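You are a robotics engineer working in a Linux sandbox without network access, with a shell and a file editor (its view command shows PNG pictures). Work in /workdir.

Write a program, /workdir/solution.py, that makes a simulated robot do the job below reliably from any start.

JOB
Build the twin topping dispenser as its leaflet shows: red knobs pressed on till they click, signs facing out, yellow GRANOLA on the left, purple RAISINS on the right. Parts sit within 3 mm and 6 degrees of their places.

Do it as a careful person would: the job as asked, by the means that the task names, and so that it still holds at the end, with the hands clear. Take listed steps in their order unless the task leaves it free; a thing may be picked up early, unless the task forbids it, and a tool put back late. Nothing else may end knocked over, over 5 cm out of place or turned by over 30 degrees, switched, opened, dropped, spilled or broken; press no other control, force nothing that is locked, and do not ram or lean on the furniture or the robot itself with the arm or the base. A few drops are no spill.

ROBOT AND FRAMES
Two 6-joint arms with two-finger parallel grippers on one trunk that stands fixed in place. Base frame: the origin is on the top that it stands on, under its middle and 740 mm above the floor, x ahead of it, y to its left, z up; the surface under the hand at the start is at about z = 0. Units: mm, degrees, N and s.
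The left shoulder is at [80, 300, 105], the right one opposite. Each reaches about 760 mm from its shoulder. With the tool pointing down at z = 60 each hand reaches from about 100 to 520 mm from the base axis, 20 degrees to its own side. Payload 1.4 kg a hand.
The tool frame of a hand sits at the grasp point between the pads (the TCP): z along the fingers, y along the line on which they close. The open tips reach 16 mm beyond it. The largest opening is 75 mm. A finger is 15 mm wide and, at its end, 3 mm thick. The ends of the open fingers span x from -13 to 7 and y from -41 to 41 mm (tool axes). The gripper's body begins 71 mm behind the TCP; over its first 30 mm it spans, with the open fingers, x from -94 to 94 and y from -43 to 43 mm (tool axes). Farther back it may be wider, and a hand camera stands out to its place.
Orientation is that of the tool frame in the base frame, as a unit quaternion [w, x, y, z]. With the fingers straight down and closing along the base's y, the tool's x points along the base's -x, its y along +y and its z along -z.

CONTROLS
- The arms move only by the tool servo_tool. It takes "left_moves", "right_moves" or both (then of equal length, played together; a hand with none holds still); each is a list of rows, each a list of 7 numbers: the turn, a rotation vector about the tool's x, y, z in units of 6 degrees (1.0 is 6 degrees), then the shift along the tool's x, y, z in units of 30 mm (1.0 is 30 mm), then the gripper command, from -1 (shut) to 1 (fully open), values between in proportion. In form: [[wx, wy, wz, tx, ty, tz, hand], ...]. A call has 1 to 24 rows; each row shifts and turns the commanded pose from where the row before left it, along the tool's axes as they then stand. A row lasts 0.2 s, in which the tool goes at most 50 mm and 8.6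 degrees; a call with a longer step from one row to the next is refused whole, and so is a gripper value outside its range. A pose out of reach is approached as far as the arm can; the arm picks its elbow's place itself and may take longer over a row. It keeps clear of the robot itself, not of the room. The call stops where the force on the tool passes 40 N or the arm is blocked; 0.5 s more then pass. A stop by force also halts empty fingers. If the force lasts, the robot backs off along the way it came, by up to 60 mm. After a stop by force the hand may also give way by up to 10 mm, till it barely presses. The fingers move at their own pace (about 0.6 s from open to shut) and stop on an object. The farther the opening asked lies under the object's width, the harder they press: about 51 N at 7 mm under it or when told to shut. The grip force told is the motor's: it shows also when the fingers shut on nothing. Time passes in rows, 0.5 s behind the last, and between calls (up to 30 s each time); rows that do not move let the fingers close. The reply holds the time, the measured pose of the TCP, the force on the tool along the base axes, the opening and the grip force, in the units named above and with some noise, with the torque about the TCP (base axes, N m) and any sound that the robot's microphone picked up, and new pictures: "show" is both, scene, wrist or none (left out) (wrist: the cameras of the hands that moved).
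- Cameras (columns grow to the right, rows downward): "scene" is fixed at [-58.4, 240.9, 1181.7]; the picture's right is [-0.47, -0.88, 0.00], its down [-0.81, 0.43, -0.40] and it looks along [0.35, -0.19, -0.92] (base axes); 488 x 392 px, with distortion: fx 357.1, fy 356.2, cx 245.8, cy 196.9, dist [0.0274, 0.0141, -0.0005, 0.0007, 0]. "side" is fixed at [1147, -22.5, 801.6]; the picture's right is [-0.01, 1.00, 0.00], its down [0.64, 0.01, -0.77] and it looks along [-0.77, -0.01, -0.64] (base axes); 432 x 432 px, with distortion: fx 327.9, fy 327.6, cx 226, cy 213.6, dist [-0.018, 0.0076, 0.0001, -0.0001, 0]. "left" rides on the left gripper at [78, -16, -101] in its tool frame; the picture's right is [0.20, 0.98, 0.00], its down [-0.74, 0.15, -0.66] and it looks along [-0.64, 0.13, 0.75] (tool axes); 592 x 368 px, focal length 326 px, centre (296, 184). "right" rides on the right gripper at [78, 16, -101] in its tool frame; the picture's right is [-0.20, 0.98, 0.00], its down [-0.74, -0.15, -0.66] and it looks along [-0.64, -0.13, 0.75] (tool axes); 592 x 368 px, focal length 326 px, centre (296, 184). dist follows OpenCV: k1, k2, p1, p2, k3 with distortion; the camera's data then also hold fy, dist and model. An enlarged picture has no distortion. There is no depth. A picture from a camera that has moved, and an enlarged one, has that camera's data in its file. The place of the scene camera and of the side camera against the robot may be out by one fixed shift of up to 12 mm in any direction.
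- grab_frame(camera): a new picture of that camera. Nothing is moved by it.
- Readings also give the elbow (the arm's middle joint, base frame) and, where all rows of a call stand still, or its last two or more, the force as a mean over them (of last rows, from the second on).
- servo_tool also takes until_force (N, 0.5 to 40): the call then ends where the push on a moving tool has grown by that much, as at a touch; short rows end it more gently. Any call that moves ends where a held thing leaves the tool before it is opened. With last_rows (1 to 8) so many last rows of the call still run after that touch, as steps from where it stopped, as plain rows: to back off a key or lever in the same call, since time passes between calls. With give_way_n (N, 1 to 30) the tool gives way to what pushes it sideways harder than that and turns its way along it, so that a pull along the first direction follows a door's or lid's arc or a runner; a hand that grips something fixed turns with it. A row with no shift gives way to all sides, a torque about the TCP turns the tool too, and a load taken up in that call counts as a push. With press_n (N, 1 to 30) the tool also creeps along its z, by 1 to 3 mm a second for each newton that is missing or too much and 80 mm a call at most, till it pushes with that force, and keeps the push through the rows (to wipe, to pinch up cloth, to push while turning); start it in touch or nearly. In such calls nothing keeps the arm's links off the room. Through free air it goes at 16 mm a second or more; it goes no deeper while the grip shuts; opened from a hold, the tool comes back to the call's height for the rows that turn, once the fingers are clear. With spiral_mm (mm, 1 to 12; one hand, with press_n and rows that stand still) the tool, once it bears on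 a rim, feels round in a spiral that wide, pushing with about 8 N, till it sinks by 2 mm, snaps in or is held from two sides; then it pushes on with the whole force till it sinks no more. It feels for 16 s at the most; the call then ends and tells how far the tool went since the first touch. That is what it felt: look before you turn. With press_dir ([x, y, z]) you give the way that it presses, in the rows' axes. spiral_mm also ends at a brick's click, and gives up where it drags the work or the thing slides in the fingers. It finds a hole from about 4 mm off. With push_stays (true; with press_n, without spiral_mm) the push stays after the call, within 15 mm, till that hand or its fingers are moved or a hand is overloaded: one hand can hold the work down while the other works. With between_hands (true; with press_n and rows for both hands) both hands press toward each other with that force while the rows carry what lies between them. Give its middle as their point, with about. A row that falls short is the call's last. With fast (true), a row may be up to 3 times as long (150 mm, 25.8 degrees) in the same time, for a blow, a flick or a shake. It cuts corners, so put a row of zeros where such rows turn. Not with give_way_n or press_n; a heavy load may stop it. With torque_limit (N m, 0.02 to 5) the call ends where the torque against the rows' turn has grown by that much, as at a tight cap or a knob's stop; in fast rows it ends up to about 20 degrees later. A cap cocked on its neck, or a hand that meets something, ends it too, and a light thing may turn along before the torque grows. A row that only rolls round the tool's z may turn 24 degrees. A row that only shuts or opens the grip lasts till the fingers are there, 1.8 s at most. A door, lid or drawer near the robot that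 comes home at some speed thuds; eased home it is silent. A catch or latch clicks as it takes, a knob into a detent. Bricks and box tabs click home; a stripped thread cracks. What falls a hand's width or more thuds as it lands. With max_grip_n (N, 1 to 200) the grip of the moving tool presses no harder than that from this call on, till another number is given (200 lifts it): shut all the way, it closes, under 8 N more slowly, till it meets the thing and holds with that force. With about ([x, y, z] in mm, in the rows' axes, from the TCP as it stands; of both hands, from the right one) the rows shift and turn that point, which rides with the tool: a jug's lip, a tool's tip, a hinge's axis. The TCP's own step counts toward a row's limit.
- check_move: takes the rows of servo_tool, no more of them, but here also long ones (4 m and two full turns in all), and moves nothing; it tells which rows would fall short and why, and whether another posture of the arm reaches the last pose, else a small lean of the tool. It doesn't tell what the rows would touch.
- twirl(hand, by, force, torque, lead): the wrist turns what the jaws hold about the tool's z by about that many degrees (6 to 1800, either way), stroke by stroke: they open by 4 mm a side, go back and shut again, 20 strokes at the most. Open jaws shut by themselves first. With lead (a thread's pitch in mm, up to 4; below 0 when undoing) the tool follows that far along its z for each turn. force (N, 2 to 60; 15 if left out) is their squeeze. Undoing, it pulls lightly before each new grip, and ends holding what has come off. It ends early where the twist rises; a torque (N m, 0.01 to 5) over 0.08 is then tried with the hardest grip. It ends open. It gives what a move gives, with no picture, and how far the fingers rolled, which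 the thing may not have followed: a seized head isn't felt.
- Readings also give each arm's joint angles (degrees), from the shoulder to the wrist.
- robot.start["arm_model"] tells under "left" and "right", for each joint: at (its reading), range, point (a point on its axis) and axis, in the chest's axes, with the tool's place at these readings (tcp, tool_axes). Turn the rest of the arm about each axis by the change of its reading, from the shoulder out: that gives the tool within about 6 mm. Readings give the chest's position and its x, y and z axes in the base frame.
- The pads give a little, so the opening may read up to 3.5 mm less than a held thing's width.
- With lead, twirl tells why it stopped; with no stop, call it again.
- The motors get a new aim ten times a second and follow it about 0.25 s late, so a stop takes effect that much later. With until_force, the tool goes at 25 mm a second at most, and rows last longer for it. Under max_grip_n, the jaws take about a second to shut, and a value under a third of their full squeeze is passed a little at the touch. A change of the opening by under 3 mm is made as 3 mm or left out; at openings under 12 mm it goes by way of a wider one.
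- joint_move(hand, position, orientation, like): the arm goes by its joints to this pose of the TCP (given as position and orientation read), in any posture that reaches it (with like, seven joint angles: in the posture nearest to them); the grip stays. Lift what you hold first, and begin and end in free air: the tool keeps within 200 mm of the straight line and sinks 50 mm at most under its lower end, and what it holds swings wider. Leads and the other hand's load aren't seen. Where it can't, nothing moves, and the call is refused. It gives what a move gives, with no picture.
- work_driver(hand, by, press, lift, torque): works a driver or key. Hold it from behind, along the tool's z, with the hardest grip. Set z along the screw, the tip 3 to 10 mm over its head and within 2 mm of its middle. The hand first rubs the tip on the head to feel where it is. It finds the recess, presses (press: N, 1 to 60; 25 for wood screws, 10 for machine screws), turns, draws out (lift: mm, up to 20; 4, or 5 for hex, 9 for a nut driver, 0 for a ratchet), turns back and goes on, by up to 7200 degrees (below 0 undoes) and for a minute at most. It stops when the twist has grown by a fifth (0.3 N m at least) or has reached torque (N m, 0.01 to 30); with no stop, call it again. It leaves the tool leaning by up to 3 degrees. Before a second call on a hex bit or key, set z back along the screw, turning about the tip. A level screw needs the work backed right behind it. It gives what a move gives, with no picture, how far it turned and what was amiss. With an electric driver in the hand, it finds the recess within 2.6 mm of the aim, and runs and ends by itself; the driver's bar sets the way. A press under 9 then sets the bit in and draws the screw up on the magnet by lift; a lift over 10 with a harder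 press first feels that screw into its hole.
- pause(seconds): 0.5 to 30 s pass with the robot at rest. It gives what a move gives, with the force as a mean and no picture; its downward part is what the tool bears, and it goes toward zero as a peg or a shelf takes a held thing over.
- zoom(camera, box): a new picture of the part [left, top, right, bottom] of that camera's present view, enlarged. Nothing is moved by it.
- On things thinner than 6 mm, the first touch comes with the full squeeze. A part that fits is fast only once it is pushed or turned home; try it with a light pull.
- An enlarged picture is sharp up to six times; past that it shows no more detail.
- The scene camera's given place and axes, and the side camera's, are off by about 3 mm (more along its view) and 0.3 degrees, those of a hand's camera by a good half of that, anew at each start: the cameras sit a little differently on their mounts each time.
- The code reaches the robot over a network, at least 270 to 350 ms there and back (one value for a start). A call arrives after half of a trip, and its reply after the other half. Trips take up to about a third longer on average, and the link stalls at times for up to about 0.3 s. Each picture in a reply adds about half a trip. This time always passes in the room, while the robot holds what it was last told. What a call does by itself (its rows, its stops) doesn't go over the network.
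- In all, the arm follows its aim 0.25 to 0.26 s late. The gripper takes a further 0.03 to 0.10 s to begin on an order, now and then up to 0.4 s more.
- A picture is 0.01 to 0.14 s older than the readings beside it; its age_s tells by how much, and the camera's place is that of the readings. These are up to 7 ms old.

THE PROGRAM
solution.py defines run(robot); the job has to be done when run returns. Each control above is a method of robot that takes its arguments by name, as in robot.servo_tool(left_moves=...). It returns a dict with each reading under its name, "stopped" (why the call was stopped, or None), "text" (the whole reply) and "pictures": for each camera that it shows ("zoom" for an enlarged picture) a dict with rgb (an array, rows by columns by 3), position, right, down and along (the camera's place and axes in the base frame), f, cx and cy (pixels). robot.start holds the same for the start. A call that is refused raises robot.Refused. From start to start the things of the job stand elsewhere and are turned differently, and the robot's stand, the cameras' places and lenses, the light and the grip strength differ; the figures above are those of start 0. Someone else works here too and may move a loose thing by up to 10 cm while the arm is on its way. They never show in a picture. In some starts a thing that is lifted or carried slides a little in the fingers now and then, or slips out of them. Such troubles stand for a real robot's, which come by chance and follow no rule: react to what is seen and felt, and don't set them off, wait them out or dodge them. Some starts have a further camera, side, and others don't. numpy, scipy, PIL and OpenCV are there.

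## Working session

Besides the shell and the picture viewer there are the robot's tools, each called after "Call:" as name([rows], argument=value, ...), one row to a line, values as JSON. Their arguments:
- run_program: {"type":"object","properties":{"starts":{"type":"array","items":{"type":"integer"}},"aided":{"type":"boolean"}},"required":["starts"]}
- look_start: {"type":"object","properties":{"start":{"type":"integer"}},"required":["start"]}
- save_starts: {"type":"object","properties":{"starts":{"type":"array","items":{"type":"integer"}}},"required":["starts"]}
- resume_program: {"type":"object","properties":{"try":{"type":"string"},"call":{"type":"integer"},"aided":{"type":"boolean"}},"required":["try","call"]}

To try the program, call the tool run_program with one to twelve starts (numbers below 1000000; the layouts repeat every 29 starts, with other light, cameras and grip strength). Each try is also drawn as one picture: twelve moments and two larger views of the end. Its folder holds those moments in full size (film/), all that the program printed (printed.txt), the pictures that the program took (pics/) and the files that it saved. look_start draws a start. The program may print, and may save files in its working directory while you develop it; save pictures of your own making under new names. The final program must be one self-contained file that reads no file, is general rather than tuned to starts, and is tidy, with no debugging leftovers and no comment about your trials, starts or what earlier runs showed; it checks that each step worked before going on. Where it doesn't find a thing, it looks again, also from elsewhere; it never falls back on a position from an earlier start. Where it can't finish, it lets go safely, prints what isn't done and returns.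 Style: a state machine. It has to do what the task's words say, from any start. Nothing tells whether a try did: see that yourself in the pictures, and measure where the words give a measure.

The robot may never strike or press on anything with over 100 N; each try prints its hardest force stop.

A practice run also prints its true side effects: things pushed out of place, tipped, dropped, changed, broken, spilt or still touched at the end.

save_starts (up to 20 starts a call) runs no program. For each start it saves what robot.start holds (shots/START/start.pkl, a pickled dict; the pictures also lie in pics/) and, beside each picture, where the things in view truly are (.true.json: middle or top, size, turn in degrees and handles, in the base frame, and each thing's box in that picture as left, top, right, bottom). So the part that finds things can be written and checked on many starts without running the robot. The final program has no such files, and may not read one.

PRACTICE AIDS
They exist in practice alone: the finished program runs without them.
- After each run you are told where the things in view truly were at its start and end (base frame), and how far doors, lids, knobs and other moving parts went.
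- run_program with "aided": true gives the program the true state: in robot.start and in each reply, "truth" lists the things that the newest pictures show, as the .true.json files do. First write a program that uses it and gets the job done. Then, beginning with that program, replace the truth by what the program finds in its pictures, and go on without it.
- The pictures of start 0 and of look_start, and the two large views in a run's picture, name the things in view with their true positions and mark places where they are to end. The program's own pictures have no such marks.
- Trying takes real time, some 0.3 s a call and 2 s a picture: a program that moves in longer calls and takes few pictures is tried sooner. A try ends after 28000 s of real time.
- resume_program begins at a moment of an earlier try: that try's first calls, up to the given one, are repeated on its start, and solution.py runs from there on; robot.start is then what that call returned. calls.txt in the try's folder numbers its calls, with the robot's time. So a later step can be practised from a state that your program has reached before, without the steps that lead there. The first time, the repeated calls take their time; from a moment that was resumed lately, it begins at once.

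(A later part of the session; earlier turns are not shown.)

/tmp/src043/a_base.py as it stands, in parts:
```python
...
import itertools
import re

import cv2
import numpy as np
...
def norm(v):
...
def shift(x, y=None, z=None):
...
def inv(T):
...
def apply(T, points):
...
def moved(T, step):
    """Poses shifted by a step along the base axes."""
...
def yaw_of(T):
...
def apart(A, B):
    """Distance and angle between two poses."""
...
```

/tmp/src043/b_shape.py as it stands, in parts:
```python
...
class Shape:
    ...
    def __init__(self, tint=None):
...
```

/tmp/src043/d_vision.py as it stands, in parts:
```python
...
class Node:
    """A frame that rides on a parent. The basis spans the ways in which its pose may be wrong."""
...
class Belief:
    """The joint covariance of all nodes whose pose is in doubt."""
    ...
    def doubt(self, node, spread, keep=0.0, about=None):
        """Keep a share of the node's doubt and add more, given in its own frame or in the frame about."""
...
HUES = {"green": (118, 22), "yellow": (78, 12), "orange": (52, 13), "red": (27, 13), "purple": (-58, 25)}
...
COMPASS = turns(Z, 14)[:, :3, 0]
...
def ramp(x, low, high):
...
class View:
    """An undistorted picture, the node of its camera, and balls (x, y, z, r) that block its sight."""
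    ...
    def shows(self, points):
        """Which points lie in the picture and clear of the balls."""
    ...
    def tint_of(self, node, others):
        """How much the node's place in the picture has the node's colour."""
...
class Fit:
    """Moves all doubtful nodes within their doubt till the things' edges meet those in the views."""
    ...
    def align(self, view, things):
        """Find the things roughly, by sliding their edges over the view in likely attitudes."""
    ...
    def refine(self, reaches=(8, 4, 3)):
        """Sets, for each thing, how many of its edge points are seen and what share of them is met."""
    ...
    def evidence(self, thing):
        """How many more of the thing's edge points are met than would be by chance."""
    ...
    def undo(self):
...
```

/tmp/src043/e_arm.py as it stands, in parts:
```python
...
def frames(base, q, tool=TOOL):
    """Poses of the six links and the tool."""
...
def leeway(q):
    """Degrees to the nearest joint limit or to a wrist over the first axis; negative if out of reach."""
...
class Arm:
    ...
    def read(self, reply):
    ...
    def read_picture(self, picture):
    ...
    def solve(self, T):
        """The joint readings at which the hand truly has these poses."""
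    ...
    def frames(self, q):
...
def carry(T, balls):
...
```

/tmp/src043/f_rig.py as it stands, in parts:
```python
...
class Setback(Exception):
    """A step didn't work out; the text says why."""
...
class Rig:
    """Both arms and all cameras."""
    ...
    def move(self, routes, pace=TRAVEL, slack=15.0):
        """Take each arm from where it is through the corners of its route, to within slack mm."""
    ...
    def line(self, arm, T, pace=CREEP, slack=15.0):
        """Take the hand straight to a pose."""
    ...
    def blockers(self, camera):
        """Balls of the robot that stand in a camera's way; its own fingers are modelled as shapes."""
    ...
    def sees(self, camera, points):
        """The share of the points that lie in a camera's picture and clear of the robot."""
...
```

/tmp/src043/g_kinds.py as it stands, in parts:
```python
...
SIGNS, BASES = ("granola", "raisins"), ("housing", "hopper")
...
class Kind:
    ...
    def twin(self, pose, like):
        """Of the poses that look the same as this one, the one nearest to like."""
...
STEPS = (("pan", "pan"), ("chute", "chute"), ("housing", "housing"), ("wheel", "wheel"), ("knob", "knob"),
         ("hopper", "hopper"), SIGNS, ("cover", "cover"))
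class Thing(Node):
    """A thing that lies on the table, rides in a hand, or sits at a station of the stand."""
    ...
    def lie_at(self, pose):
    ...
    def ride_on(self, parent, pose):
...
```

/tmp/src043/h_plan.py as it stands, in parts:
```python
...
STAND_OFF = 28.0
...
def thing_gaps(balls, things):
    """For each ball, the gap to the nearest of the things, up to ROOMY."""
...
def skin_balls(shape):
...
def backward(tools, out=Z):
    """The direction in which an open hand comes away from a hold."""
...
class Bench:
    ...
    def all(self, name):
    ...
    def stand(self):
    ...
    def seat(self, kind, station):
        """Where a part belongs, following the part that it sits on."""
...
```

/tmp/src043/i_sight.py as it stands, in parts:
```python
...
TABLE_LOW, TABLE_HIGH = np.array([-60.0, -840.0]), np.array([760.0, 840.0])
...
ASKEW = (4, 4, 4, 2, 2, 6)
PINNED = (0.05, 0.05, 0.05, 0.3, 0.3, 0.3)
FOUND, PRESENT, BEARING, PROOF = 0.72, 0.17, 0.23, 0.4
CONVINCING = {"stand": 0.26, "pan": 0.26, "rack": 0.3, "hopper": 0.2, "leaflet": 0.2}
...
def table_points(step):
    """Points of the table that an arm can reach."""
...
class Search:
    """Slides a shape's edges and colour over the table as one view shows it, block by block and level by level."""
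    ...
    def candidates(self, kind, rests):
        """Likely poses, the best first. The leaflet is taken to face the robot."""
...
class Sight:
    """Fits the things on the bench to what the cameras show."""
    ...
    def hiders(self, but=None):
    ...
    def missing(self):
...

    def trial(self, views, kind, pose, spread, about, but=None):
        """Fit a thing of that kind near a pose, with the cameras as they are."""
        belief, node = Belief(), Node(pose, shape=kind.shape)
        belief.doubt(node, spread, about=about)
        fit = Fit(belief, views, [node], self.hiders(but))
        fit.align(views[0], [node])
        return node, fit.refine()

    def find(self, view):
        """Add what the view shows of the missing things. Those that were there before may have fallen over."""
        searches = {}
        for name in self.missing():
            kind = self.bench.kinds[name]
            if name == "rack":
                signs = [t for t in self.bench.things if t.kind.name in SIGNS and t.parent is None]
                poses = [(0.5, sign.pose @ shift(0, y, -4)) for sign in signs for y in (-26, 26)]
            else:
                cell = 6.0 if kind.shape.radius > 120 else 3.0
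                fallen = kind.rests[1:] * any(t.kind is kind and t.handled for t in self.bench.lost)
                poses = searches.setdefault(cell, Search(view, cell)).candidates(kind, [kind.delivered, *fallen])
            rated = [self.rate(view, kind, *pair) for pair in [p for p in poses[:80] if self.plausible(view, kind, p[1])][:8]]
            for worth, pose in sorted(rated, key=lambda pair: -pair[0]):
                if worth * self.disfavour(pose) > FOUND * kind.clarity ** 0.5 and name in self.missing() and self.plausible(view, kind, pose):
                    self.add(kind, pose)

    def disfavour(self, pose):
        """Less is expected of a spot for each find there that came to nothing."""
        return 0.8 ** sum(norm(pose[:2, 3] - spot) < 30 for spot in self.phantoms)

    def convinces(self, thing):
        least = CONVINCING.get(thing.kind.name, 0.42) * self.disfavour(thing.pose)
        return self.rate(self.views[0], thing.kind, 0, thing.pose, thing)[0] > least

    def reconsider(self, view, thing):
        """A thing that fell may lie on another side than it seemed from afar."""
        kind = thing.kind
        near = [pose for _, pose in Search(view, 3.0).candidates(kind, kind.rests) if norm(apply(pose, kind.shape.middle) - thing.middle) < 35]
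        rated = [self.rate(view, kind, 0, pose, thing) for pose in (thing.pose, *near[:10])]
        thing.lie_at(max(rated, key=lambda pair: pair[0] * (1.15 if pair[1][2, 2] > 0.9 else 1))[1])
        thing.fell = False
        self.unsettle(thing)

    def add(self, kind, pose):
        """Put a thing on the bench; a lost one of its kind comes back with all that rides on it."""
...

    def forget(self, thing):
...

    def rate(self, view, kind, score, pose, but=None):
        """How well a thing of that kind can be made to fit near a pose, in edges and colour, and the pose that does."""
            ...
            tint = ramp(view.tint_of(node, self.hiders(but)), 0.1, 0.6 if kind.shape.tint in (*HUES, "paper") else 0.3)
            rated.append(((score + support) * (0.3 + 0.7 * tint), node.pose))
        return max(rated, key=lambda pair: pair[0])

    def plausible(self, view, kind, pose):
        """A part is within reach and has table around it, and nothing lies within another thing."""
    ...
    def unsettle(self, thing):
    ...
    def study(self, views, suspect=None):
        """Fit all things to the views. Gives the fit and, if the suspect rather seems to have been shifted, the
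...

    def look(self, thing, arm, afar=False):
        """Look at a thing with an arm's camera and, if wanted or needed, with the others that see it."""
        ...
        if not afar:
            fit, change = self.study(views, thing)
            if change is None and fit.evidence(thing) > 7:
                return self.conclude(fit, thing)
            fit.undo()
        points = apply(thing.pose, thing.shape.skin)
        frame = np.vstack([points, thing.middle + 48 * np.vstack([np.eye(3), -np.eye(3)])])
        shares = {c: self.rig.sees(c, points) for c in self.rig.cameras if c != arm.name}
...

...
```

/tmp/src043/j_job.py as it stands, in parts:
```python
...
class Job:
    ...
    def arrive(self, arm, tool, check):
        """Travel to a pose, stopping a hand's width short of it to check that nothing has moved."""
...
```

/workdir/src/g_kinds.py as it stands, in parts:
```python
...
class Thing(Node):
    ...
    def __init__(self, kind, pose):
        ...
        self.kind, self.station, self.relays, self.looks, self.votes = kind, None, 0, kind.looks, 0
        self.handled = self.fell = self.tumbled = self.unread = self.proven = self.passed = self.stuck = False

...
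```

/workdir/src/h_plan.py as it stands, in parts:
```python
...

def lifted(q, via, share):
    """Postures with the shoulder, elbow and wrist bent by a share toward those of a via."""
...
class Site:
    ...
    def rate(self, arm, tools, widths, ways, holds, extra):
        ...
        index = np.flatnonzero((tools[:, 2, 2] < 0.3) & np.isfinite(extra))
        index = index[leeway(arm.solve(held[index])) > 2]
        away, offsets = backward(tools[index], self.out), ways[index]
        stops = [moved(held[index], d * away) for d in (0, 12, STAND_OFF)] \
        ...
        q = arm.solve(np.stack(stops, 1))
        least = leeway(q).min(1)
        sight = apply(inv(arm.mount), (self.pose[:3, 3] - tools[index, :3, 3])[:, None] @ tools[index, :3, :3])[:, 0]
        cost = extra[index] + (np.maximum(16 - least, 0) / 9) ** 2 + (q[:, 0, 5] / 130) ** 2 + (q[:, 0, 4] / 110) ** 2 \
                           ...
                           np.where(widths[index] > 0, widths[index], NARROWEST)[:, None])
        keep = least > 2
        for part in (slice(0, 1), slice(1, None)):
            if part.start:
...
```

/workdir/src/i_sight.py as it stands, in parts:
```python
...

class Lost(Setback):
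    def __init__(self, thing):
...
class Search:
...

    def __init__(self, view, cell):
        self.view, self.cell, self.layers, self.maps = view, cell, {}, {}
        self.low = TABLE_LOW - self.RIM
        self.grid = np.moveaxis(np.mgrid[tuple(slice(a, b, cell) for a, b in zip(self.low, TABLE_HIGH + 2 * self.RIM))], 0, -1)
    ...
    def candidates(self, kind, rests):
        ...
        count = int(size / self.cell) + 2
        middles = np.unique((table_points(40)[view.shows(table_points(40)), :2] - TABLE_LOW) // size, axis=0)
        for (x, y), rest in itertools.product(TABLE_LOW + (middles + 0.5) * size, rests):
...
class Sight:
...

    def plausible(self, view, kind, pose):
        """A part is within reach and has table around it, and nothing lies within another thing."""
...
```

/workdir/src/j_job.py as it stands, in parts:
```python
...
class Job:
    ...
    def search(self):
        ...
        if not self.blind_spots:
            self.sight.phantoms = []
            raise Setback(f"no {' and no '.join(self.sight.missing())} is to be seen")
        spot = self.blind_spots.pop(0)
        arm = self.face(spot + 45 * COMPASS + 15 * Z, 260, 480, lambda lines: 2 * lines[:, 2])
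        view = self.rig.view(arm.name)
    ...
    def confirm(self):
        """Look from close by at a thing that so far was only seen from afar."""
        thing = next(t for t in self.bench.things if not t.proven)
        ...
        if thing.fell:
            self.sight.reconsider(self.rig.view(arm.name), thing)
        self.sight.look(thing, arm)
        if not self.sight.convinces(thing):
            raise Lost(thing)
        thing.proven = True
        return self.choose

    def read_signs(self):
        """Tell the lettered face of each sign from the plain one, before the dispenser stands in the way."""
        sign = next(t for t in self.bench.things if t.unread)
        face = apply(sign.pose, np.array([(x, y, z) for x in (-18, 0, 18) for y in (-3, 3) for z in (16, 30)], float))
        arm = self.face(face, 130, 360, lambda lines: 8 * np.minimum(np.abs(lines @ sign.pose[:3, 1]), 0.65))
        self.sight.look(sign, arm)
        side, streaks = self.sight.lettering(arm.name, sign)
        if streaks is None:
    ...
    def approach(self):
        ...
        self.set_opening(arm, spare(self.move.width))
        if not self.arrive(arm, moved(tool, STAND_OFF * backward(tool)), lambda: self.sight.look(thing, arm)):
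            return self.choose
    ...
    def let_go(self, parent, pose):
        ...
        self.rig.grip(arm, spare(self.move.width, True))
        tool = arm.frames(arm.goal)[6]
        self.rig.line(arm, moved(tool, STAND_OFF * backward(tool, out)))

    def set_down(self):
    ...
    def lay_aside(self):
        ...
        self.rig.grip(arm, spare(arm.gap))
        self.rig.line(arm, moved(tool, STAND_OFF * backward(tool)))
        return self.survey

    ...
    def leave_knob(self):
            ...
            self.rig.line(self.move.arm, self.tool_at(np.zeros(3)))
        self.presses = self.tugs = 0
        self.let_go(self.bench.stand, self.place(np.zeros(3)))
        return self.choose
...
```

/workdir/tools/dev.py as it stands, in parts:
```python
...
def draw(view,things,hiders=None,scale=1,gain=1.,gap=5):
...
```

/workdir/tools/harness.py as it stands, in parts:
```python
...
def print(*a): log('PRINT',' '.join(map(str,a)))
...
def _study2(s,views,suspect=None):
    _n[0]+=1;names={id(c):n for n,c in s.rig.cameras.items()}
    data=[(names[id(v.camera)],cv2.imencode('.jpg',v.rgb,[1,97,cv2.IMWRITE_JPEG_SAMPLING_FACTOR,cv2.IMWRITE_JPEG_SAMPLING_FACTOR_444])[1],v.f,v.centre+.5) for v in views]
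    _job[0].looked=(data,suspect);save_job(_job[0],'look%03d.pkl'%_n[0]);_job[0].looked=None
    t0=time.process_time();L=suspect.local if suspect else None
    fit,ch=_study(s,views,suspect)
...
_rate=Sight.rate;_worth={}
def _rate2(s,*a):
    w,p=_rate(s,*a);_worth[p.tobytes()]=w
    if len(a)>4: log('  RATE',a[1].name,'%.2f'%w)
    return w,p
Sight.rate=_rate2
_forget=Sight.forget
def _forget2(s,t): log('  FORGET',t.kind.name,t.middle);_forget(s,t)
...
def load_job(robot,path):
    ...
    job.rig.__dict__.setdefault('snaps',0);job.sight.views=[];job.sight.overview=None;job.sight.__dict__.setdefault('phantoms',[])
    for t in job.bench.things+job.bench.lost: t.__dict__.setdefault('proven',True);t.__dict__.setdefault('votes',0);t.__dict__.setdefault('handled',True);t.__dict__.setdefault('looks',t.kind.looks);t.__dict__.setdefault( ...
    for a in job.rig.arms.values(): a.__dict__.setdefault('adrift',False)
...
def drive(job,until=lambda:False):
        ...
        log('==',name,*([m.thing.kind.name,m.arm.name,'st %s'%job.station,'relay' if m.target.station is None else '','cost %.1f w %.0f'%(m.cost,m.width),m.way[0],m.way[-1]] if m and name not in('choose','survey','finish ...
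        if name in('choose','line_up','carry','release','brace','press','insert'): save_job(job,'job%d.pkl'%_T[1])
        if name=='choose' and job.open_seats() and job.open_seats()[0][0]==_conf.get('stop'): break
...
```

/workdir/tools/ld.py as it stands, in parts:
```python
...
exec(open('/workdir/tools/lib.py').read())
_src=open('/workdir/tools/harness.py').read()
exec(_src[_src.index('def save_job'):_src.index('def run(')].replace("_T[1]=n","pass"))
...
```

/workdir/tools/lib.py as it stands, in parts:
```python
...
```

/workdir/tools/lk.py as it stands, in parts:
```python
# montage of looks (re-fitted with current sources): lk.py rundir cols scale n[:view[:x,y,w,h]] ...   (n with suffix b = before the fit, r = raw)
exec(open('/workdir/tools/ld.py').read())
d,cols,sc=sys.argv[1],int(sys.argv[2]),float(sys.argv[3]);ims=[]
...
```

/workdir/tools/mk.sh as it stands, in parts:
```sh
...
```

```bash
cd /workdir; cat > /tmp/e.py <<'E'
exec(open('/workdir/tools/sub.py').read())
sub('h','''        index = index[leeway(arm.solve(held[index])) > 2]
''','''        index = index[leeway(arm.solve(held[index])) > 0.5]
''')
sub('h','''        least = leeway(q).min(1)
        sight''','''        least = (leeway(q) + bench.daring * np.array([0, 0.15, 0.5, 0, 0, 0, 0])).min(1)
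        sight''')
sub('h','''        keep = least > 2
''','''        keep = least > 2 - np.maximum(self.lenience[holds[index]] / 2, bench.daring / 16)
''')
sub('j','''        tool = arm.frames(arm.goal)[6]
        self.rig.line(arm, moved(tool, STAND_OFF * backward(tool, out)))
''','''        self.rig.line(arm, stand_off(arm, arm.frames(arm.goal)[6], out))
''')
sub('j','''        if not self.arrive(arm, moved(tool, STAND_OFF * backward(tool)), lambda''','''        if not self.arrive(arm, stand_off(arm, tool), lambda''')
sub('j','''        self.rig.line(arm, moved(tool, STAND_OFF * backward(tool)))
        return self.survey''','''        self.rig.line(arm, stand_off(arm, tool))
        return self.survey''')
sub('h','''def lifted(q, via, share):''','''def stand_off(arm, tool, out=Z):
    """The pose of an open hand that has come away from a hold, as far as the arm lets it."""
    tools = moved(tool, np.outer(np.linspace(STAND_OFF, 12, 5), backward(tool, out)))
    return tools[np.argmax(np.minimum(leeway(arm.solve(tools)), 0.5))]


def lifted(q, via, share):''')

sub('i','''PINNED = (''','''PROPPED = (9, 9, 7, 7, 7, 9)
PINNED = (''')
sub('i','''FOUND, PRESENT''','''LEDGES = (10, 85)
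FOUND, PRESENT''')
sub('i','''    def trial(self, views, kind, pose, spread, about, but=None):''','''    def trial(self, views, kind, pose, spread, about, but=None):
        """Fit a thing of that kind near a pose, with the cameras as they are."""
        belief, node = Belief(), Node(pose, shape=kind.shape)
        belief.doubt(node, spread, about=about)
        fit = Fit(belief, views, [node], self.hiders(but))
        for view in views if spread is PROPPED else views[:1]:
            fit.align(view, [node])
        return node, fit.refine()

    def dropped(self, kind):
        return any(t.kind is kind and t.handled for t in self.bench.lost)

    def find(self, view):
        """Add what the view shows of the missing things. Those that were handled may have fallen over, or onto others."""
        searches = {cell: Search(view, cell) for cell in (3.0, 6.0)}
        for name in self.missing():
            kind = self.bench.kinds[name]
            search = searches[6.0 if kind.shape.radius > 120 else 3.0]
            if name == "rack":
                signs = [t for t in self.bench.things if t.kind.name in SIGNS and t.parent is None]
                poses = [(0.5, sign.pose @ shift(0, y, -4)) for sign in signs for y in (-26, 26)]
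            else:
                poses = search.candidates(kind, kind.rests if self.dropped(kind) else [kind.delivered])
            rated = [self.rate([view], kind, *pair) for pair in [p for p in poses[:80] if self.plausible(view, kind, p[1])][:8]]
            for worth, pose in sorted(rated, key=lambda pair: -pair[0]):
                if worth * self.disfavour(pose) > FOUND * kind.clarity ** 0.5 and name in self.missing() and self.plausible(view, kind, pose):
                    self.add(kind, pose)
            if self.dropped(kind) and self.bench.all("stand"):
                rated = [(worth * self.disfavour(pose), pose) for worth, pose in self.propped([view], kind, self.ledges(search, kind))]
                worth, pose = max(rated, key=lambda pair: pair[0], default=(0, None))
                if worth > CONVINCING.get(name, 0.42):
                    self.add(kind, pose)

    def ledges(self, search, kind):
        """The seats of a part, and its likely poses above the table."""
        rests = [moved(rest, height * Z) for rest in kind.rests for height in LEDGES]
        return [self.bench.seat(kind, station) for station in range(2)] + [pose for _, pose in search.candidates(kind, rests)[:80]]

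    def borne(self, kind, pose, but, within):
        """Whether a part about touches another thing, without lying in it or in the table."""
        part, others = Thing(kind, pose), [t for t in self.bench.things if t is not but]
        balls = carry(pose, skin_balls(kind.shape))
        gap = min(thing_gaps(balls, others).min(), thing_gaps(np.vstack([carry(t.pose, skin_balls(t.shape)) for t in others]), [part]).min())
        return -within < min(gap, balls[:, 2].min()) and gap < within + 3 \\
            and all(norm(t.middle - part.middle) > 15 for t in others if t.kind is kind)

    def propped(self, views, kind, poses, but=None):
        """The worths and poses of free fits to the first of these poses in which something bears the part."""
        poses = itertools.islice((pose for pose in poses if self.borne(kind, pose, but, 10)), 10)
        return [pair for pair in (self.rate(views, kind, 0, pose, but, PROPPED) for pose in poses) if self.borne(kind, pair[1], but, 3)]

    def disfavour(self, pose):
        """Less is expected of a spot for each find there that came to nothing."""
        return 0.8 ** sum(norm(pose[:2, 3] - spot) < 30 for spot in self.phantoms)

    def convinces(self, thing):
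        least = CONVINCING.get(thing.kind.name, 0.42) * self.disfavour(thing.pose)
        return self.rate(self.views[:1], thing.kind, 0, thing.pose, thing)[0] > least

    def reconsider(self, thing, arm):
        """A thing that fell may lie on another side than it seemed from afar, or on another thing."""
        kind, views = thing.kind, [self.rig.view(arm.name), *self.far_views(thing, arm)]
        search = Search(views[0], 3.0)
        lying, raised = ([pose for pose in poses if norm(apply(pose, kind.shape.middle) - thing.middle) < 40]
                         for poses in ([pose for _, pose in search.candidates(kind, kind.rests)], self.ledges(search, kind)))
        rated = sorted((self.rate(views, kind, 0, pose, thing) for pose in (thing.pose, *lying[:10])), key=lambda pair: -pair[0])
        rated += [(0.88 * worth, pose) for worth, pose in self.propped(views, kind, [thing.pose, rated[0][1], *raised], thing)]
        thing.lie_at(max(rated, key=lambda pair: pair[0] * (1.15 if pair[1][2, 2] > 0.9 else 1))[1])
        thing.fell = False
        self.unsettle(thing)

''','''    def add(self, kind, pose):''')
sub('i','''    def rate(self, view, kind, score, pose, but=None):''','''    def rate(self, views, kind, score, pose, but=None, spread=None):
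        """How well a thing of that kind can be made to fit near a pose, in edges and colour, and the pose that does."""
        rated, slide = [], max(3, kind.shape.radius / 25)
        for look in kind.looks:
            node, fit = self.trial(views, kind, pose @ look, spread or (0.05, 0.05, 3, slide, slide, 0.05), shift(pose[:3, 3]), but)
            support = fit.support[node] * min(fit.seen[node] / max(20, 0.4 * kind.shape.radius), 1)
            tint = ramp(views[0].tint_of(node, self.hiders(but)), 0.1, 0.6 if kind.shape.tint in (*HUES, "paper") else 0.3)
''','''            rated.append(((score''')
sub('i','''        points = apply(thing.pose, thing.shape.skin)
        frame = np.vstack''','''        views += self.far_views(thing, arm)
''','''        fit, change = self.study(views, thing)
        if change is not None:
            fit.undo()''')
sub('i','''    def look(self, thing, arm, afar=False):''','''    def far_views(self, thing, arm):
        """Enlarged views of a thing from the two cameras, besides the arm's own, that see it best."""
        points = apply(thing.pose, thing.shape.skin)
        frame = np.vstack([points, thing.middle + 48 * np.vstack([np.eye(3), -np.eye(3)])])
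        shares = {c: self.rig.sees(c, points) for c in self.rig.cameras if c != arm.name}
        return list(filter(None, [self.rig.view(c, frame) for c in sorted(shares, key=lambda c: -shares[c])[:2] if shares[c] > 0.3]))

    def look(self, thing, arm, afar=False):''')
E
cat tools/sub.py; python /tmp/e.py; grep -n "def moved" -A8 src/a_base.py; grep -n "def look" -A26 src/i_sight.py
```

```text
def sub(p,old,new,end=None):
    p='/workdir/'+p if '/' in p else __import__('glob').glob('/workdir/src/%s_*.py'%p)[0]
    s=open(p).read()
    assert old in s,'NOT FOUND: '+old
    i=s.index(old);j=i+len(old) if end is None else (len(s) if end=='' else s.index(end,i))
    open(p,'w').write(s[:i]+new+s[j:])
89:def moved(T, step):
90-    """Poses shifted by a step along the base axes."""
91-    T = np.array(T)
92-    T[..., :3, 3] += step
93-    return T
94-
95-
96-def flat(x, y, yaw, z=0.0):
97-    return shift(x, y, z) @ turn(Z, yaw)
321:    def look(self, thing, arm, afar=False):
322-        """Look at a thing with an arm's camera and, if wanted or needed, with the others that see it."""
323-        for each in self.bench.things:
324-            about, usual, _ = self.doubts(each)
325-            self.belief.doubt(each, np.multiply(usual, 0.2 if usual is IN_HAND else 0.04), 1.0, about)
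326-        views = self.views = [self.rig.view(arm.name)]
327-        if not afar:
328-            fit, change = self.study(views, thing)
329-            if change is None and fit.evidence(thing) > 7:
330-                return self.conclude(fit, thing)
331-            fit.undo()
332-        views += self.far_views(thing, arm)
333-        fit, change = self.study(views, thing)
334-        if change is not None:
335-            fit.undo()
336-            thing.local = thing.local @ change
337-            self.unsettle(thing)
338-            fit = self.fit(views)
339-        if thing.carried and len(views) > 1 and self.cross_check(views[1:], thing):
340-            fit = self.fit(views)
341-        return self.conclude(fit, thing)
342-
343-    def cross_check(self, views, load):
344-        """One edge of a thin part is easily taken for the next, and its own hand's camera hardly tells how far off
345-        the work is. Shift the hand if the views from the side ask for that, and tell whether they did."""
346-        (here, tied), (there, free) = (self.trial(views, load.kind, load.pose, spread, shift(load.middle), load)
347-                                       for spread in (PINNED, np.multiply(PINNED, 10)))
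```

```bash
cd /workdir; cat > /tmp/e.py <<'E'
exec(open('/workdir/tools/sub.py').read())
sub('h','''    tools = moved(tool, np.outer(np.linspace(STAND_OFF, 12, 5), backward(tool, out)))
''','''    tools = np.array([moved(tool, way * backward(tool, out)) for way in np.linspace(STAND_OFF, 12, 5)])
''')
sub('j','''        """Look from close by at a thing that so far was only seen from afar."""''','''        """Look from close by at a thing that so far was only seen from afar. One that fell may be in its seat."""''')
sub('j','''            self.sight.reconsider(self.rig.view(arm.name), thing)
''','''            self.sight.reconsider(thing, arm)
''')
sub('j','''        thing.proven = True
        return self.choose

    def read_signs''','''        thing.proven = True
        for station in range(2) if thing.handled else ():
            seat = self.bench.seat(thing.kind, station)
            if max(apart(seat, thing.kind.twin(thing.pose, seat))) < 15:
                thing.ride_on(self.bench.stand, thing.pose)
                if thing.kind.name != "knob" or thing.fast:
                    thing.station, thing.unread, thing.proven = station, False, False
        return self.choose

    def read_signs''')
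sub('j','''        self.presses = self.tugs = 0
        self.let_go''','''        self.presses, self.tugs, self.move.thing.fast = 0, 0, True
        self.let_go''')
sub('g','''self.passed = self.stuck = False''','''self.passed = self.stuck = self.fast = False''')
sub('j','''            self.sight.phantoms = []
            raise''','''            self.sight.phantoms = []
            for thing in self.bench.lost:
                thing.handled = bool(thing.kind.holds)
            raise''')
sub('tools/harness.py',"t.__dict__.setdefault('stuck',False);","t.__dict__.setdefault('stuck',False);t.__dict__.setdefault('fast',False);")
sub('tools/harness.py','''    if len(a)>4: log('  RATE',a[1].name,'%.2f'%w)
    return w,p
Sight.rate=_rate2
''','''    _rated.append((w,len(a)>5,p));del _rated[:-60]
    return w,p
Sight.rate=_rate2;_rated=[]
def _keep(s,views,suspect):
    _n[0]+=1;names={id(c):n for n,c in s.rig.cameras.items()}
    data=[(names[id(v.camera)],cv2.imencode('.jpg',v.rgb,[1,97,cv2.IMWRITE_JPEG_SAMPLING_FACTOR,cv2.IMWRITE_JPEG_SAMPLING_FACTOR_444])[1],v.f,v.centre+.5) for v in views]
    _job[0].looked=(data,suspect);save_job(_job[0],'look%03d.pkl'%_n[0]);_job[0].looked=None
    return names
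def _tr(t):
    c=true_of(t,6,60);return 'TRUE %s yaw %s tilt %s'%(c['centre'],c['yaw'],c['tilt']) if c else 'TRUE?'
_propped=Sight.propped
def _propped2(s,views,kind,poses,but=None):
    _keep(s,views,but);t0=time.process_time();r=_propped(s,views,kind,poses,but)
    log('  PROPPED look%d'%_n[0],kind.name,'%.1fs'%(time.process_time()-t0),*['%.2f %s'%(w,apply(p,kind.shape.middle).round()) for w,p in sorted(r,key=lambda x:-x[0])[:3]]);return r
Sight.propped=_propped2
_recon=Sight.reconsider
def _recon2(s,t,arm):
    del _rated[:];_recon(s,t,arm)
    log('  RECON',t.kind.name,t.middle,'yaw %.0f tilt %.0f'%(yaw_of(t.pose),np.degrees(np.arccos(np.clip(t.pose[2,2],-1,1)))),'flat %.2f'%max(w for w,f,p in _rated if not f),_tr(t))
Sight.reconsider=_recon2
_conv=Sight.convinces
def _conv2(s,t):
    r=_conv(s,t);log('  CONVINCES',t.kind.name,str(r),'%.2f'%max(w for w,f,p in _rated[-1:]));return r
Sight.convinces=_conv2
''')
sub('tools/harness.py','''    _n[0]+=1;names={id(c):n for n,c in s.rig.cameras.items()}
    data=[(names[id(v.camera)],cv2.imencode('.jpg',v.rgb,[1,97,cv2.IMWRITE_JPEG_SAMPLING_FACTOR,cv2.IMWRITE_JPEG_SAMPLING_FACTOR_444])[1],v.f,v.centre+.5) for v in views]
    _job[0].looked=(data,suspect);save_job(_job[0],'look%03d.pkl'%_n[0]);_job[0].looked=None
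    t0=time''','''    names=_keep(s,views,suspect)
    t0=time''')
E
python /tmp/e.py; grep -n "reconsider\|convinces" tools/*.py | cut -c1-140; cat > /tmp/a.py <<'E'
exec(open('/workdir/tools/ld.py').read())
d='/workdir/runs/043_start111/'
def view_of(job,name,cam):
    j=json.load(open(d+'pics/'+name+'.json'));j['rgb']=cv2.imread(d+'pics/'+name+'.png')[...,::-1]
    if cam in job.rig.arms: job.rig.arms[cam].read_picture(j)
    return View(j,job.rig.cameras[cam],job.rig.blockers(cam))
ims=[]
for jn,pic,cam in ((169,'190_zoom','scene'),(172,'202_left','left'),(174,'204_left','left')):
    job=load(d+'job%d.pkl'%jn);v=view_of(job,pic,cam);s=job.sight;k=job.bench.kinds['pan'];t0=time.process_time()
    r=s.propped([v],k,s.ledges(Search(v,3.0),k))
    print(pic,time.process_time()-t0,[('%.2f'%w,apply(p,k.shape.middle).round(),round(yaw_of(p)),round(np.degrees(np.arccos(p[2,2])))) for w,p in sorted(r,key=lambda x:-x[0])[:4]])
    s.find(v);ims.append(draw(v,job.bench.things,s.hiders()))
mont(ims,'v/a.png',2)
E
python /tmp/a.py
```

```text
tools/fake.py:41:Sight.reconsider=lambda s,v,t:setattr(t,'fell',False);Sight.convinces=lambda s,t:True;Rig.view=lambda *a:None
tools/fall.py:7:    Sight.reconsider=lambda s,v,t:setattr(t,'fell',False);Sight.convinces=lambda s,t:True;Rig.view=lambda *a:None
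tools/harness.py:126:_recon=Sight.reconsider
tools/harness.py:130:Sight.reconsider=_recon2
tools/harness.py:131:_conv=Sight.convinces
tools/harness.py:134:Sight.convinces=_conv2
190_zoom 4.0595802690000005 [('0.43', array([258.,  46.,  86.]), 166, 8), ('0.38', array([284.,  80.,  19.]), -13, 2), ('0.36', array([254.,  40.,  94.]), -11, 168), ('0.32', array([250.,  68.,  90.]), -100, 170)]
202_left 11.542565782 [('0.73', array([277.,  42.,  12.]), 168, 174), ('0.66', array([276.,  43.,  22.]), -11, 5), ('0.66', array([276.,  43.,  22.]), -11, 5), ('0.65', array([276.,  43.,  22.]), -11, 4)]
204_left 13.528470908000003 [('0.48', array([156.,  46.,  28.]), 83, 178), ('0.29', array([167.,  74.,  33.]), -101, 177), ('0.26', array([276.,  56.,  20.]), 169, 179), ('0.18', array([150.,  79.,  22.]), 165, 2)]
```

```bash
cd /workdir; cat > /tmp/a.py <<'E'
exec(open('/workdir/tools/ld.py').read())
d='/workdir/runs/043_start111/'
def view_of(job,name,cam):
    j=json.load(open(d+'pics/'+name+'.json'));j['rgb']=cv2.imread(d+'pics/'+name+'.png')[...,::-1]
    if cam in job.rig.arms: job.rig.arms[cam].read_picture(j)
    return View(j,job.rig.cameras[cam],job.rig.blockers(cam))
ims=[]
for jn,pic,cam in ((169,'190_zoom','scene'),(172,'202_left','left')):
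    job=load(d+'job%d.pkl'%jn);v=view_of(job,pic,cam);s=job.sight;k=job.bench.kinds['pan'];t0=time.process_time()
    P=s.ledges(Search(v,3.0),k);print(pic,time.process_time()-t0,len(P))
    for p in P[:14]:
        t0=time.process_time();ok=s.borne(k,p,None,10);t1=time.process_time()-t0
        o=[]
        for l in k.looks:
            n,f=s.trial([v],k,p@l,PROPPED,shift(p[:3,3]))
            o.append('%s y%d t%d %d/%.2f ev %.0f tint %.2f %s'%(apply(n.pose,k.shape.middle).round(),yaw_of(n.pose),np.degrees(np.arccos(n.pose[2,2])),f.seen[n],f.support[n],f.evidence(n),v.tint_of(n,s.hiders()),s.borne(k,n.pose,None,3)))
        print(p[:3,3].round(),ok,'%.2f %.2f'%(t1,time.process_time()-t0),' | '.join(o))
E
python /tmp/a.py
```

```text
190_zoom 4.342524135000001 82
[269.   7.  10.] True 0.00 0.05 [273.  42.  25.] y169 t4 41/0.45 ev 9 tint 0.95 True | [267.  25.  34.] y-13 t2 37/0.51 ev 11 tint 0.97 False
[140.  34.  10.] False 0.00 0.04 [144.  41.  18.] y167 t1 16/0.75 ev 8 tint 0.00 False | [137.  27.  15.] y-10 t20 16/0.78 ev 9 tint 0.95 False
[279.  51.  10.] True 0.00 0.04 [280.  59.  18.] y171 t10 47/0.54 ev 15 tint 0.98 False | [277.  45.  19.] y-10 t4 41/0.55 ev 14 tint 0.95 False
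[279.  51.  29.] True 0.00 0.04 [277.  41.  16.] y172 t167 21/0.65 ev 9 tint 0.97 False | [278.  57.  17.] y-10 t169 27/0.56 ev 9 tint 0.98 False
[255.  39.  85.] True 0.00 0.04 [258.  46.  86.] y165 t8 67/0.43 ev 14 tint 0.87 True | [256.  31.  94.] y-9 t8 76/0.36 ev 10 tint 0.73 True
[252.  33. 104.] True 0.00 0.04 [254.  40.  94.] y-10 t167 45/0.36 ev 6 tint 0.70 True | [248.  26.  92.] y170 t176 44/0.36 ev 6 tint 0.61 True
[285.  90.  10.] True 0.00 0.04 [288.  95.  19.] y167 t1 68/0.31 ev 6 tint 0.65 True | [284.  80.  19.] y-13 t1 60/0.38 ev 9 tint 0.72 True
[285.  93.  29.] True 0.00 0.04 [285.  95.  15.] y-7 t168 36/0.29 ev 3 tint 0.68 True | [283.  84.  17.] y174 t166 29/0.38 ev 5 tint 0.60 False
[591. -63.  10.] True 0.00 0.04 [588. -64.  15.] y2 t21 25/0.70 ev 12 tint 0.00 False | [587. -45.  15.] y-178 t21 28/0.64 ev 12 tint 0.14 False
[246.  69. 104.] True 0.00 0.04 [233.  71.  91.] y77 t170 49/0.34 ev 6 tint 0.52 True | [250.  68.  90.] y-99 t170 43/0.34 ev 5 tint 0.56 True
[114.  21. 104.] True 0.00 0.04 [105.  -4. 104.] y169 t171 52/0.49 ev 14 tint 0.19 True | [110.  14.  96.] y-11 t173 48/0.48 ev 13 tint 0.31 True
[117.  21.  85.] True 0.00 0.05 [118.  26.  95.] y157 t12 89/0.31 ev 8 tint 0.61 True | [110.   6.  93.] y-13 t14 85/0.30 ev 7 tint 0.15 True
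[132.  54.  10.] True 0.00 0.04 [121.  52.  20.] y-101 t7 45/0.44 ev 10 tint 0.00 False | [136.  50.  18.] y77 t8 28/0.51 ev 8 tint 0.16 False
[132.  39.  29.] True 0.00 0.04 [138.  25.  18.] y166 t172 10/0.70 ev 5 tint 0.93 False | [142.  41.  16.] y-13 t170 10/0.70 ev 5 tint 0.99 False
202_left 9.458942230999998 82
[269.   7.  10.] True 0.00 0.03 [273.  23.  21.] y166 t8 75/0.30 ev 6 tint 0.95 False | [269.   7.  23.] y-11 t7 55/0.61 ev 21 tint 0.89 True
[140.  34.  10.] False 0.00 0.02 [144.  41.  18.] y170 t2 13/0.78 ev 7 tint 0.00 False | [141.  25.  18.] y-8 t1 14/0.79 ev 8 tint 0.23 True
[277.  49.  10.] True 0.00 0.04 [276.  43.  22.] y-10 t4 95/0.66 ev 41 tint 0.98 True | [280.  59.  22.] y169 t3 92/0.64 ev 38 tint 1.00 True
[280.  53.  10.] True 0.00 0.04 [276.  43.  22.] y-10 t4 95/0.66 ev 42 tint 0.98 True | [280.  59.  22.] y169 t3 91/0.63 ev 37 tint 1.00 True
[277.  53.  29.] True 0.00 0.03 [277.  42.  12.] y167 t173 50/0.73 ev 26 tint 0.99 True | [280.  58.  11.] y-12 t173 49/0.75 ev 26 tint 1.00 False
[276.  49.  10.] True 0.00 0.03 [280.  59.  22.] y169 t3 91/0.63 ev 37 tint 1.00 True | [276.  43.  22.] y-10 t4 95/0.65 ev 41 tint 0.98 True
[277.  49.  29.] True 0.00 0.03 [277.  38.   8.] y169 t179 49/0.80 ev 28 tint 1.00 False | [280.  53.   8.] y-11 t178 48/0.84 ev 30 tint 1.00 False
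[276.  53.  10.] True 0.00 0.03 [276.  43.  22.] y-10 t4 95/0.65 ev 41 tint 0.98 True | [280.  59.  22.] y169 t3 92/0.64 ev 38 tint 1.00 True
[276.  49.  29.] True 0.00 0.03 [275.  38.   9.] y167 t177 49/0.62 ev 20 tint 0.99 False | [280.  53.   8.] y-11 t178 47/0.84 ev 29 tint 1.00 False
[276.  53.  29.] True 0.00 0.03 [277.  42.  12.] y167 t173 50/0.73 ev 26 tint 0.99 True | [279.  54.  11.] y-12 t173 42/0.71 ev 21 tint 1.00 False
[289.  59.  85.] True 0.00 0.09 [288.  51.  83.] y-10 t4 85/0.50 ev 24 tint 0.72 True | [292.  66.  92.] y168 t9 97/0.37 ev 14 tint 0.61 True
[276.  74.  85.] True 0.00 0.13 [266.  79.  96.] y-100 t11 162/0.39 ev 27 tint 0.50 False | [272.  69.  73.] y81 t6 137/0.25 ev 4 tint 0.50 True
[261.  86. 104.] True 0.00 0.14 [269.  75.  96.] y-126 t175 63/0.21 ev -0 tint 0.59 True | [259.  88.  95.] y50 t176 61/0.20 ev -1 tint 0.36 False
[274.  80. 104.] False 0.00 0.17 [266.  76.  85.] y-100 t173 70/0.39 ev 12 tint 0.56 False | [264.  76.  88.] y78 t173 73/0.45 ev 17 tint 0.51 False
```

```bash
cd /workdir; head -20 src/a_base.py; cat > /tmp/e.py <<'E'
exec(open('/workdir/tools/sub.py').read())
sub('i','''class Lost(Setback):''','''class Match(typing.NamedTuple):
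    """How well a thing fits the pictures in a pose, and how much speaks for that pose in all."""

    worth: float
    weight: float
    pose: np.ndarray


class Lost(Setback):''')
sub('i','''    def __init__(self, view, cell):
        self.view, self.cell, self.layers, self.maps = view, cell, {}, {}
''','''    def __init__(self, view, cell, area=None):
        self.view, self.cell, self.layers, self.maps = view, cell, {}, {}
        self.area = table_points(40)[view.shows(table_points(40))] if area is None else area
''')
sub('i','''(table_points(40)[view.shows(table_points(40)), :2] - TABLE_LOW)''','''(self.area[:, :2] - TABLE_LOW)''')
sub('i','''            for worth, pose in sorted(rated, key=lambda pair: -pair[0]):''','''            for worth, _, pose in sorted(rated, key=lambda match: -match.worth):
                if worth * self.disfavour(pose) > FOUND * kind.clarity ** 0.5 and name in self.missing() and self.plausible(view, kind, pose):
                    self.add(kind, pose)
            if self.dropped(kind) and self.bench.all("stand"):
                rated = [match for match in self.propped([view], kind, self.ledges(search, kind))
                         if match.worth * self.disfavour(match.pose) > CONVINCING.get(name, 0.42)]
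                if rated:
                    self.add(kind, max(rated, key=lambda match: match.weight * self.disfavour(match.pose)).pose)

    def ledges(self, search, kind):
        """The seats of a part, and its likely poses above the table."""
        rests = [moved(rest, height * Z) for rest in kind.rests for height in LEDGES]
        return [self.bench.seat(kind, station) for station in range(2)] + [pose for _, pose in search.candidates(kind, rests)[:80]]

    def distinct(self, kind, pose, but):
        """Whether a pose is another than that of a known thing of this kind."""
        middle = apply(pose, kind.shape.middle)
        return all(norm(t.middle - middle) > 0.7 * kind.shape.radius for t in self.bench.all(kind.name) if t is not but)

    def borne(self, kind, pose, but, within):
        """Whether a part about touches another thing, without lying in it or in the table."""
        others, balls = [t for t in self.bench.things if t is not but], carry(pose, skin_balls(kind.shape))
        theirs = np.vstack([carry(t.pose, skin_balls(t.shape)) for t in others])
        gap = min(thing_gaps(balls, others).min(), thing_gaps(theirs, [Thing(kind, pose)]).min())
        return -within < min(gap, balls[:, 2].min()) and gap < within + 3 and self.distinct(kind, pose, but)

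    def propped(self, views, kind, poses, but=None):
        """Free fits to the first of these poses in which something bears the part. One view tells little of its height."""
        poses = itertools.islice((pose for pose in poses if self.borne(kind, pose, but, 10)), 14)
        rated = [self.rate(views, kind, 0, pose, but, PROPPED) for pose in poses]
        return [match for match in rated if self.borne(kind, match.pose, but, 4 if len(views) > 1 else 10)]

    def disfavour(self, pose):
        """Less is expected of a spot for each find there that came to nothing."""
        return 0.8 ** sum(norm(pose[:2, 3] - spot) < 30 for spot in self.phantoms)

    def convinces(self, thing):
        least = CONVINCING.get(thing.kind.name, 0.42) * self.disfavour(thing.pose)
        return self.rate(self.views[:1], thing.kind, 0, thing.pose, thing).worth > least

    def reconsider(self, thing, views):
        """A thing that fell may lie on another side than it seemed from afar, or on another thing."""
        kind, search = thing.kind, Search(views[0], 3.0, thing.middle + 50 * COMPASS)
        lying, raised = ([pose for pose in poses if norm((apply(pose, kind.shape.middle) - thing.middle)[:2]) < 60
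                          and self.distinct(kind, pose, thing)]
                         for poses in ([pose for _, pose in search.candidates(kind, kind.rests)], self.ledges(search, kind)))
        best = max((self.rate(views, kind, 0, pose, thing) for pose in (thing.pose, *lying[:10])),
                   key=lambda match: match.weight * (1.15 if match.pose[2, 2] > 0.999 else 1))
        rated = [best, *self.propped(views, kind, [thing.pose, best.pose, *raised], thing)]
        thing.lie_at(max(rated, key=lambda match: match.weight * (1.2 if match is best else 1)).pose)
        thing.fell = False
        self.unsettle(thing)

''','''    def add(self, kind, pose):''')
sub('i','''        """How well a thing of that kind can be made to fit near a pose, in edges and colour, and the pose that does."""''','''        """The best match, in edges and colour, of a thing of that kind near a pose."""''')
sub('i','''            tint = ramp(views[0].tint_of''','''            tint = 0.3 + 0.7 * ramp(views[0].tint_of(node, self.hiders(but)), 0.1, 0.6 if kind.shape.tint in (*HUES, "paper") else 0.3)
            rated.append(Match((score + support) * tint, fit.evidence(node) * tint, node.pose))
        return max(rated, key=lambda match: match.worth)

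''','''    def plausible(''')
sub('j','''            self.sight.reconsider(thing, arm)
''','''            self.sight.reconsider(thing, [self.rig.view(arm.name), *self.sight.far_views(thing, arm)])
''')
sub('a','import re\n','import re\nimport typing\n')
sub('tools/harness.py','''    w,p=_rate(s,*a);_worth[p.tobytes()]=w
    _rated.append((w,len(a)>5,p));del _rated[:-60]
    return w,p''','''    m=_rate(s,*a);_worth[m.pose.tobytes()]=m.worth
    _rated.append((m,len(a)>5));del _rated[:-60]
    return m''')
sub('tools/harness.py',"""['%.2f %s'%(w,apply(p,kind.shape.middle).round()) for w,p in sorted(r,key=lambda x:-x[0])[:3]]""","""['%.2f/%.0f %s'%(w,e,apply(p,kind.shape.middle).round()) for w,e,p in sorted(r,key=lambda x:-x[1])[:3]]""")
sub('tools/harness.py',"""'flat %.2f'%max(w for w,f,p in _rated if not f)""","""'flat %.0f'%max(m.weight for m,f in _rated if not f)""")
sub('tools/harness.py',"""max(w for w,f,p in _rated[-1:])""","""_rated[-1][0].worth""")
E
python /tmp/e.py; cat > /tmp/a.py <<'E'
exec(open('/workdir/tools/ld.py').read())
d='/workdir/runs/043_start111/'
def view_of(job,name,cam):
    j=json.load(open(d+'pics/'+name+'.json'));j['rgb']=cv2.imread(d+'pics/'+name+'.png')[...,::-1]
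    if cam in job.rig.arms: job.rig.arms[cam].read_picture(j)
    return View(j,job.rig.cameras[cam],job.rig.blockers(cam))
job=load(d+'job172.pkl');s=job.sight;v=view_of(job,'202_left','left');z=view_of(job,'190_zoom','scene');z.sight[:]=9999
t0=time.process_time();s.find(z);t=job.bench.things[-1];print(t.kind.name,t.middle,yaw_of(t.pose),time.process_time()-t0)
t0=time.process_time();s.reconsider(t,[v,z]);print(t.kind.name,t.middle,yaw_of(t.pose),np.degrees(np.arccos(t.pose[2,2])),time.process_time()-t0)
mont([draw(x,job.bench.things,s.hiders()) for x in (v,z)],'v/a.png',2);print(job.bench.stand.middle)
E
python /tmp/a.py
```

```text
"""Builds the twin topping dispenser with a two-armed robot. Units: mm, degrees, N."""
import contextlib
import itertools
import re

import cv2
import numpy as np
from scipy import ndimage
from scipy.spatial import ConvexHull

cv2.setNumThreads(1)

# ---------------------------------------------------------------- poses

X, Y, Z = np.eye(3)
SIDE = {"left": 1, "right": -1}
OTHER = {"left": "right", "right": "left"}


def unit(v):
pan [280.27  59.21  17.67] 171.752991793159 5.521420544
pan [276.55  43.47  23.36] -10.908042224206156 5.521471641093817 4.855832638
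[200.55   2.08  54.03]
```

```bash
cd /workdir; cat > tools/x6.py <<'E'

def experiment(job):
    """Lets go of parts in awkward places, to practise finding them again."""
    n=int(os.getcwd().split('start')[-1]);g=_conf['groups'][n];rng=np.random.default_rng(n);b=job.bench
    skip,stop,kinds,most=[((),'chute',('pan',),2),(('pan',),'hopper',('chute','housing','wheel','knob'),1),(('pan','wheel','knob'),None,('hopper','cover',*SIGNS),1)][g]
    globals()['STEPS']=tuple(s for s in STEPS if s[0] not in skip);_conf['stop']=stop
    play,count,plan,since=Rig.play,{},{},[0]
    def play2(s,paths,**k):
        arm=job.carrier;st=job.state.__name__
        if arm in paths and arm.load.kind.name in kinds and count.get(arm.load,0)<most and len(paths[arm])>2:
            t=arm.load;key=(t,count.get(t,0))
            mode=plan.setdefault(key,'last' if t.kind.name in SIGNS else rng.choice(['over','over','line','last']))
            P=arm.frames(np.array(paths[arm]))[:,6]@t.local;M=(P@shift(t.shape.middle))[:,:3,3];ks=[]
            if st=='carry' and mode=='over':
                ks=[i for i,m in enumerate(M) if m[2]<330 and any(norm((m-o.middle)[:2])<0.75*o.shape.radius+0.25*t.shape.radius for o in b.things if o is not t and o.kind.name not in('leaflet','rack',*SIGNS) and not(o.kind.name=='hopper' and o.parent is None))]
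            if st=='line_up' and (mode!='last' or t.kind.name not in SIGNS and job.stage==len(job.move.way)-3) or st=='insert' and t.kind.name in SIGNS and rng.random()<.6: ks=list(range(len(M)))
            if ks:
                i=ks[rng.integers(len(ks))];count[t]=count.get(t,0)+1
                play(s,{arm:np.array(paths[arm])[:i+1]});log('PRINT DROP',t.kind.name,st,t.middle,'stand frame',apply(inv(b.stand.pose),t.middle))
                arm.opening=min(arm.gap+22,75);play(s,{arm:[arm.goal]*2})
                arm.load=None;t.ride_on(None,t.pose);job.sight.forget(t);arm.jolted=True;since[0]=0
                raise Setback('dropped')
        return play(s,paths,**k)
    Rig.play=play2
    def until():
        since[0]+=job.state==job.search
        return since[0]>6 and bool(count) or job.mishaps>9
    drive(job,until)
E
(python tools/fake.py "[1]" > /tmp/f1.txt 2>&1 &) ; SH=-12,0 python tools/fake.py "[1]" pan wheel knob 2>&1 | tail -8; sleep 45; cat /tmp/f1.txt | tail
```

```text
  File "/workdir/src/j_job.py", line 738, in review
    arm = self.face(np.vstack([apply(t.pose, t.shape.skin[:12]) for t in parts]), near, near + 320,
                    ~~~~~~~~~^^^^^^^^^^^^^^^^^^^^^^^^^^^^^^^^^^^^^^^^^^^^^^^^^^^
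    return _nx.concatenate(arrs, 0, dtype=dtype, casting=casting)
           ~~~~~~~~~~~~~~~^^^^^^^^^^^^^^^^^^^^^^^^^^^^^^^^^^^^^^^
ValueError: need at least one array to concatenate
```

```bash
cd /workdir; sleep 60; cat /tmp/f1.txt | tail; tools/mk.sh "dict(tmax=1100,groups={200:0,201:0,202:0,208:0,206:0,203:1,210:1,211:1,213:2,214:2})" tools/x6.py
```

```text
1 rows 961 [263, 57, 0, 0] pa288 ch150 ho172 wh168 kn210 gr272 ra263 ho191 co288
1 t841 cpu154 RpanR7 panR1 panL8 chuR2 houR0 wheR2 knoL2 RknoR4 knoL0 RgraR0 RraiR0 hopR1 RhopR8 hopR2 RgraR15 graR2 RraiR28 raiL12 covR0 covR2
```

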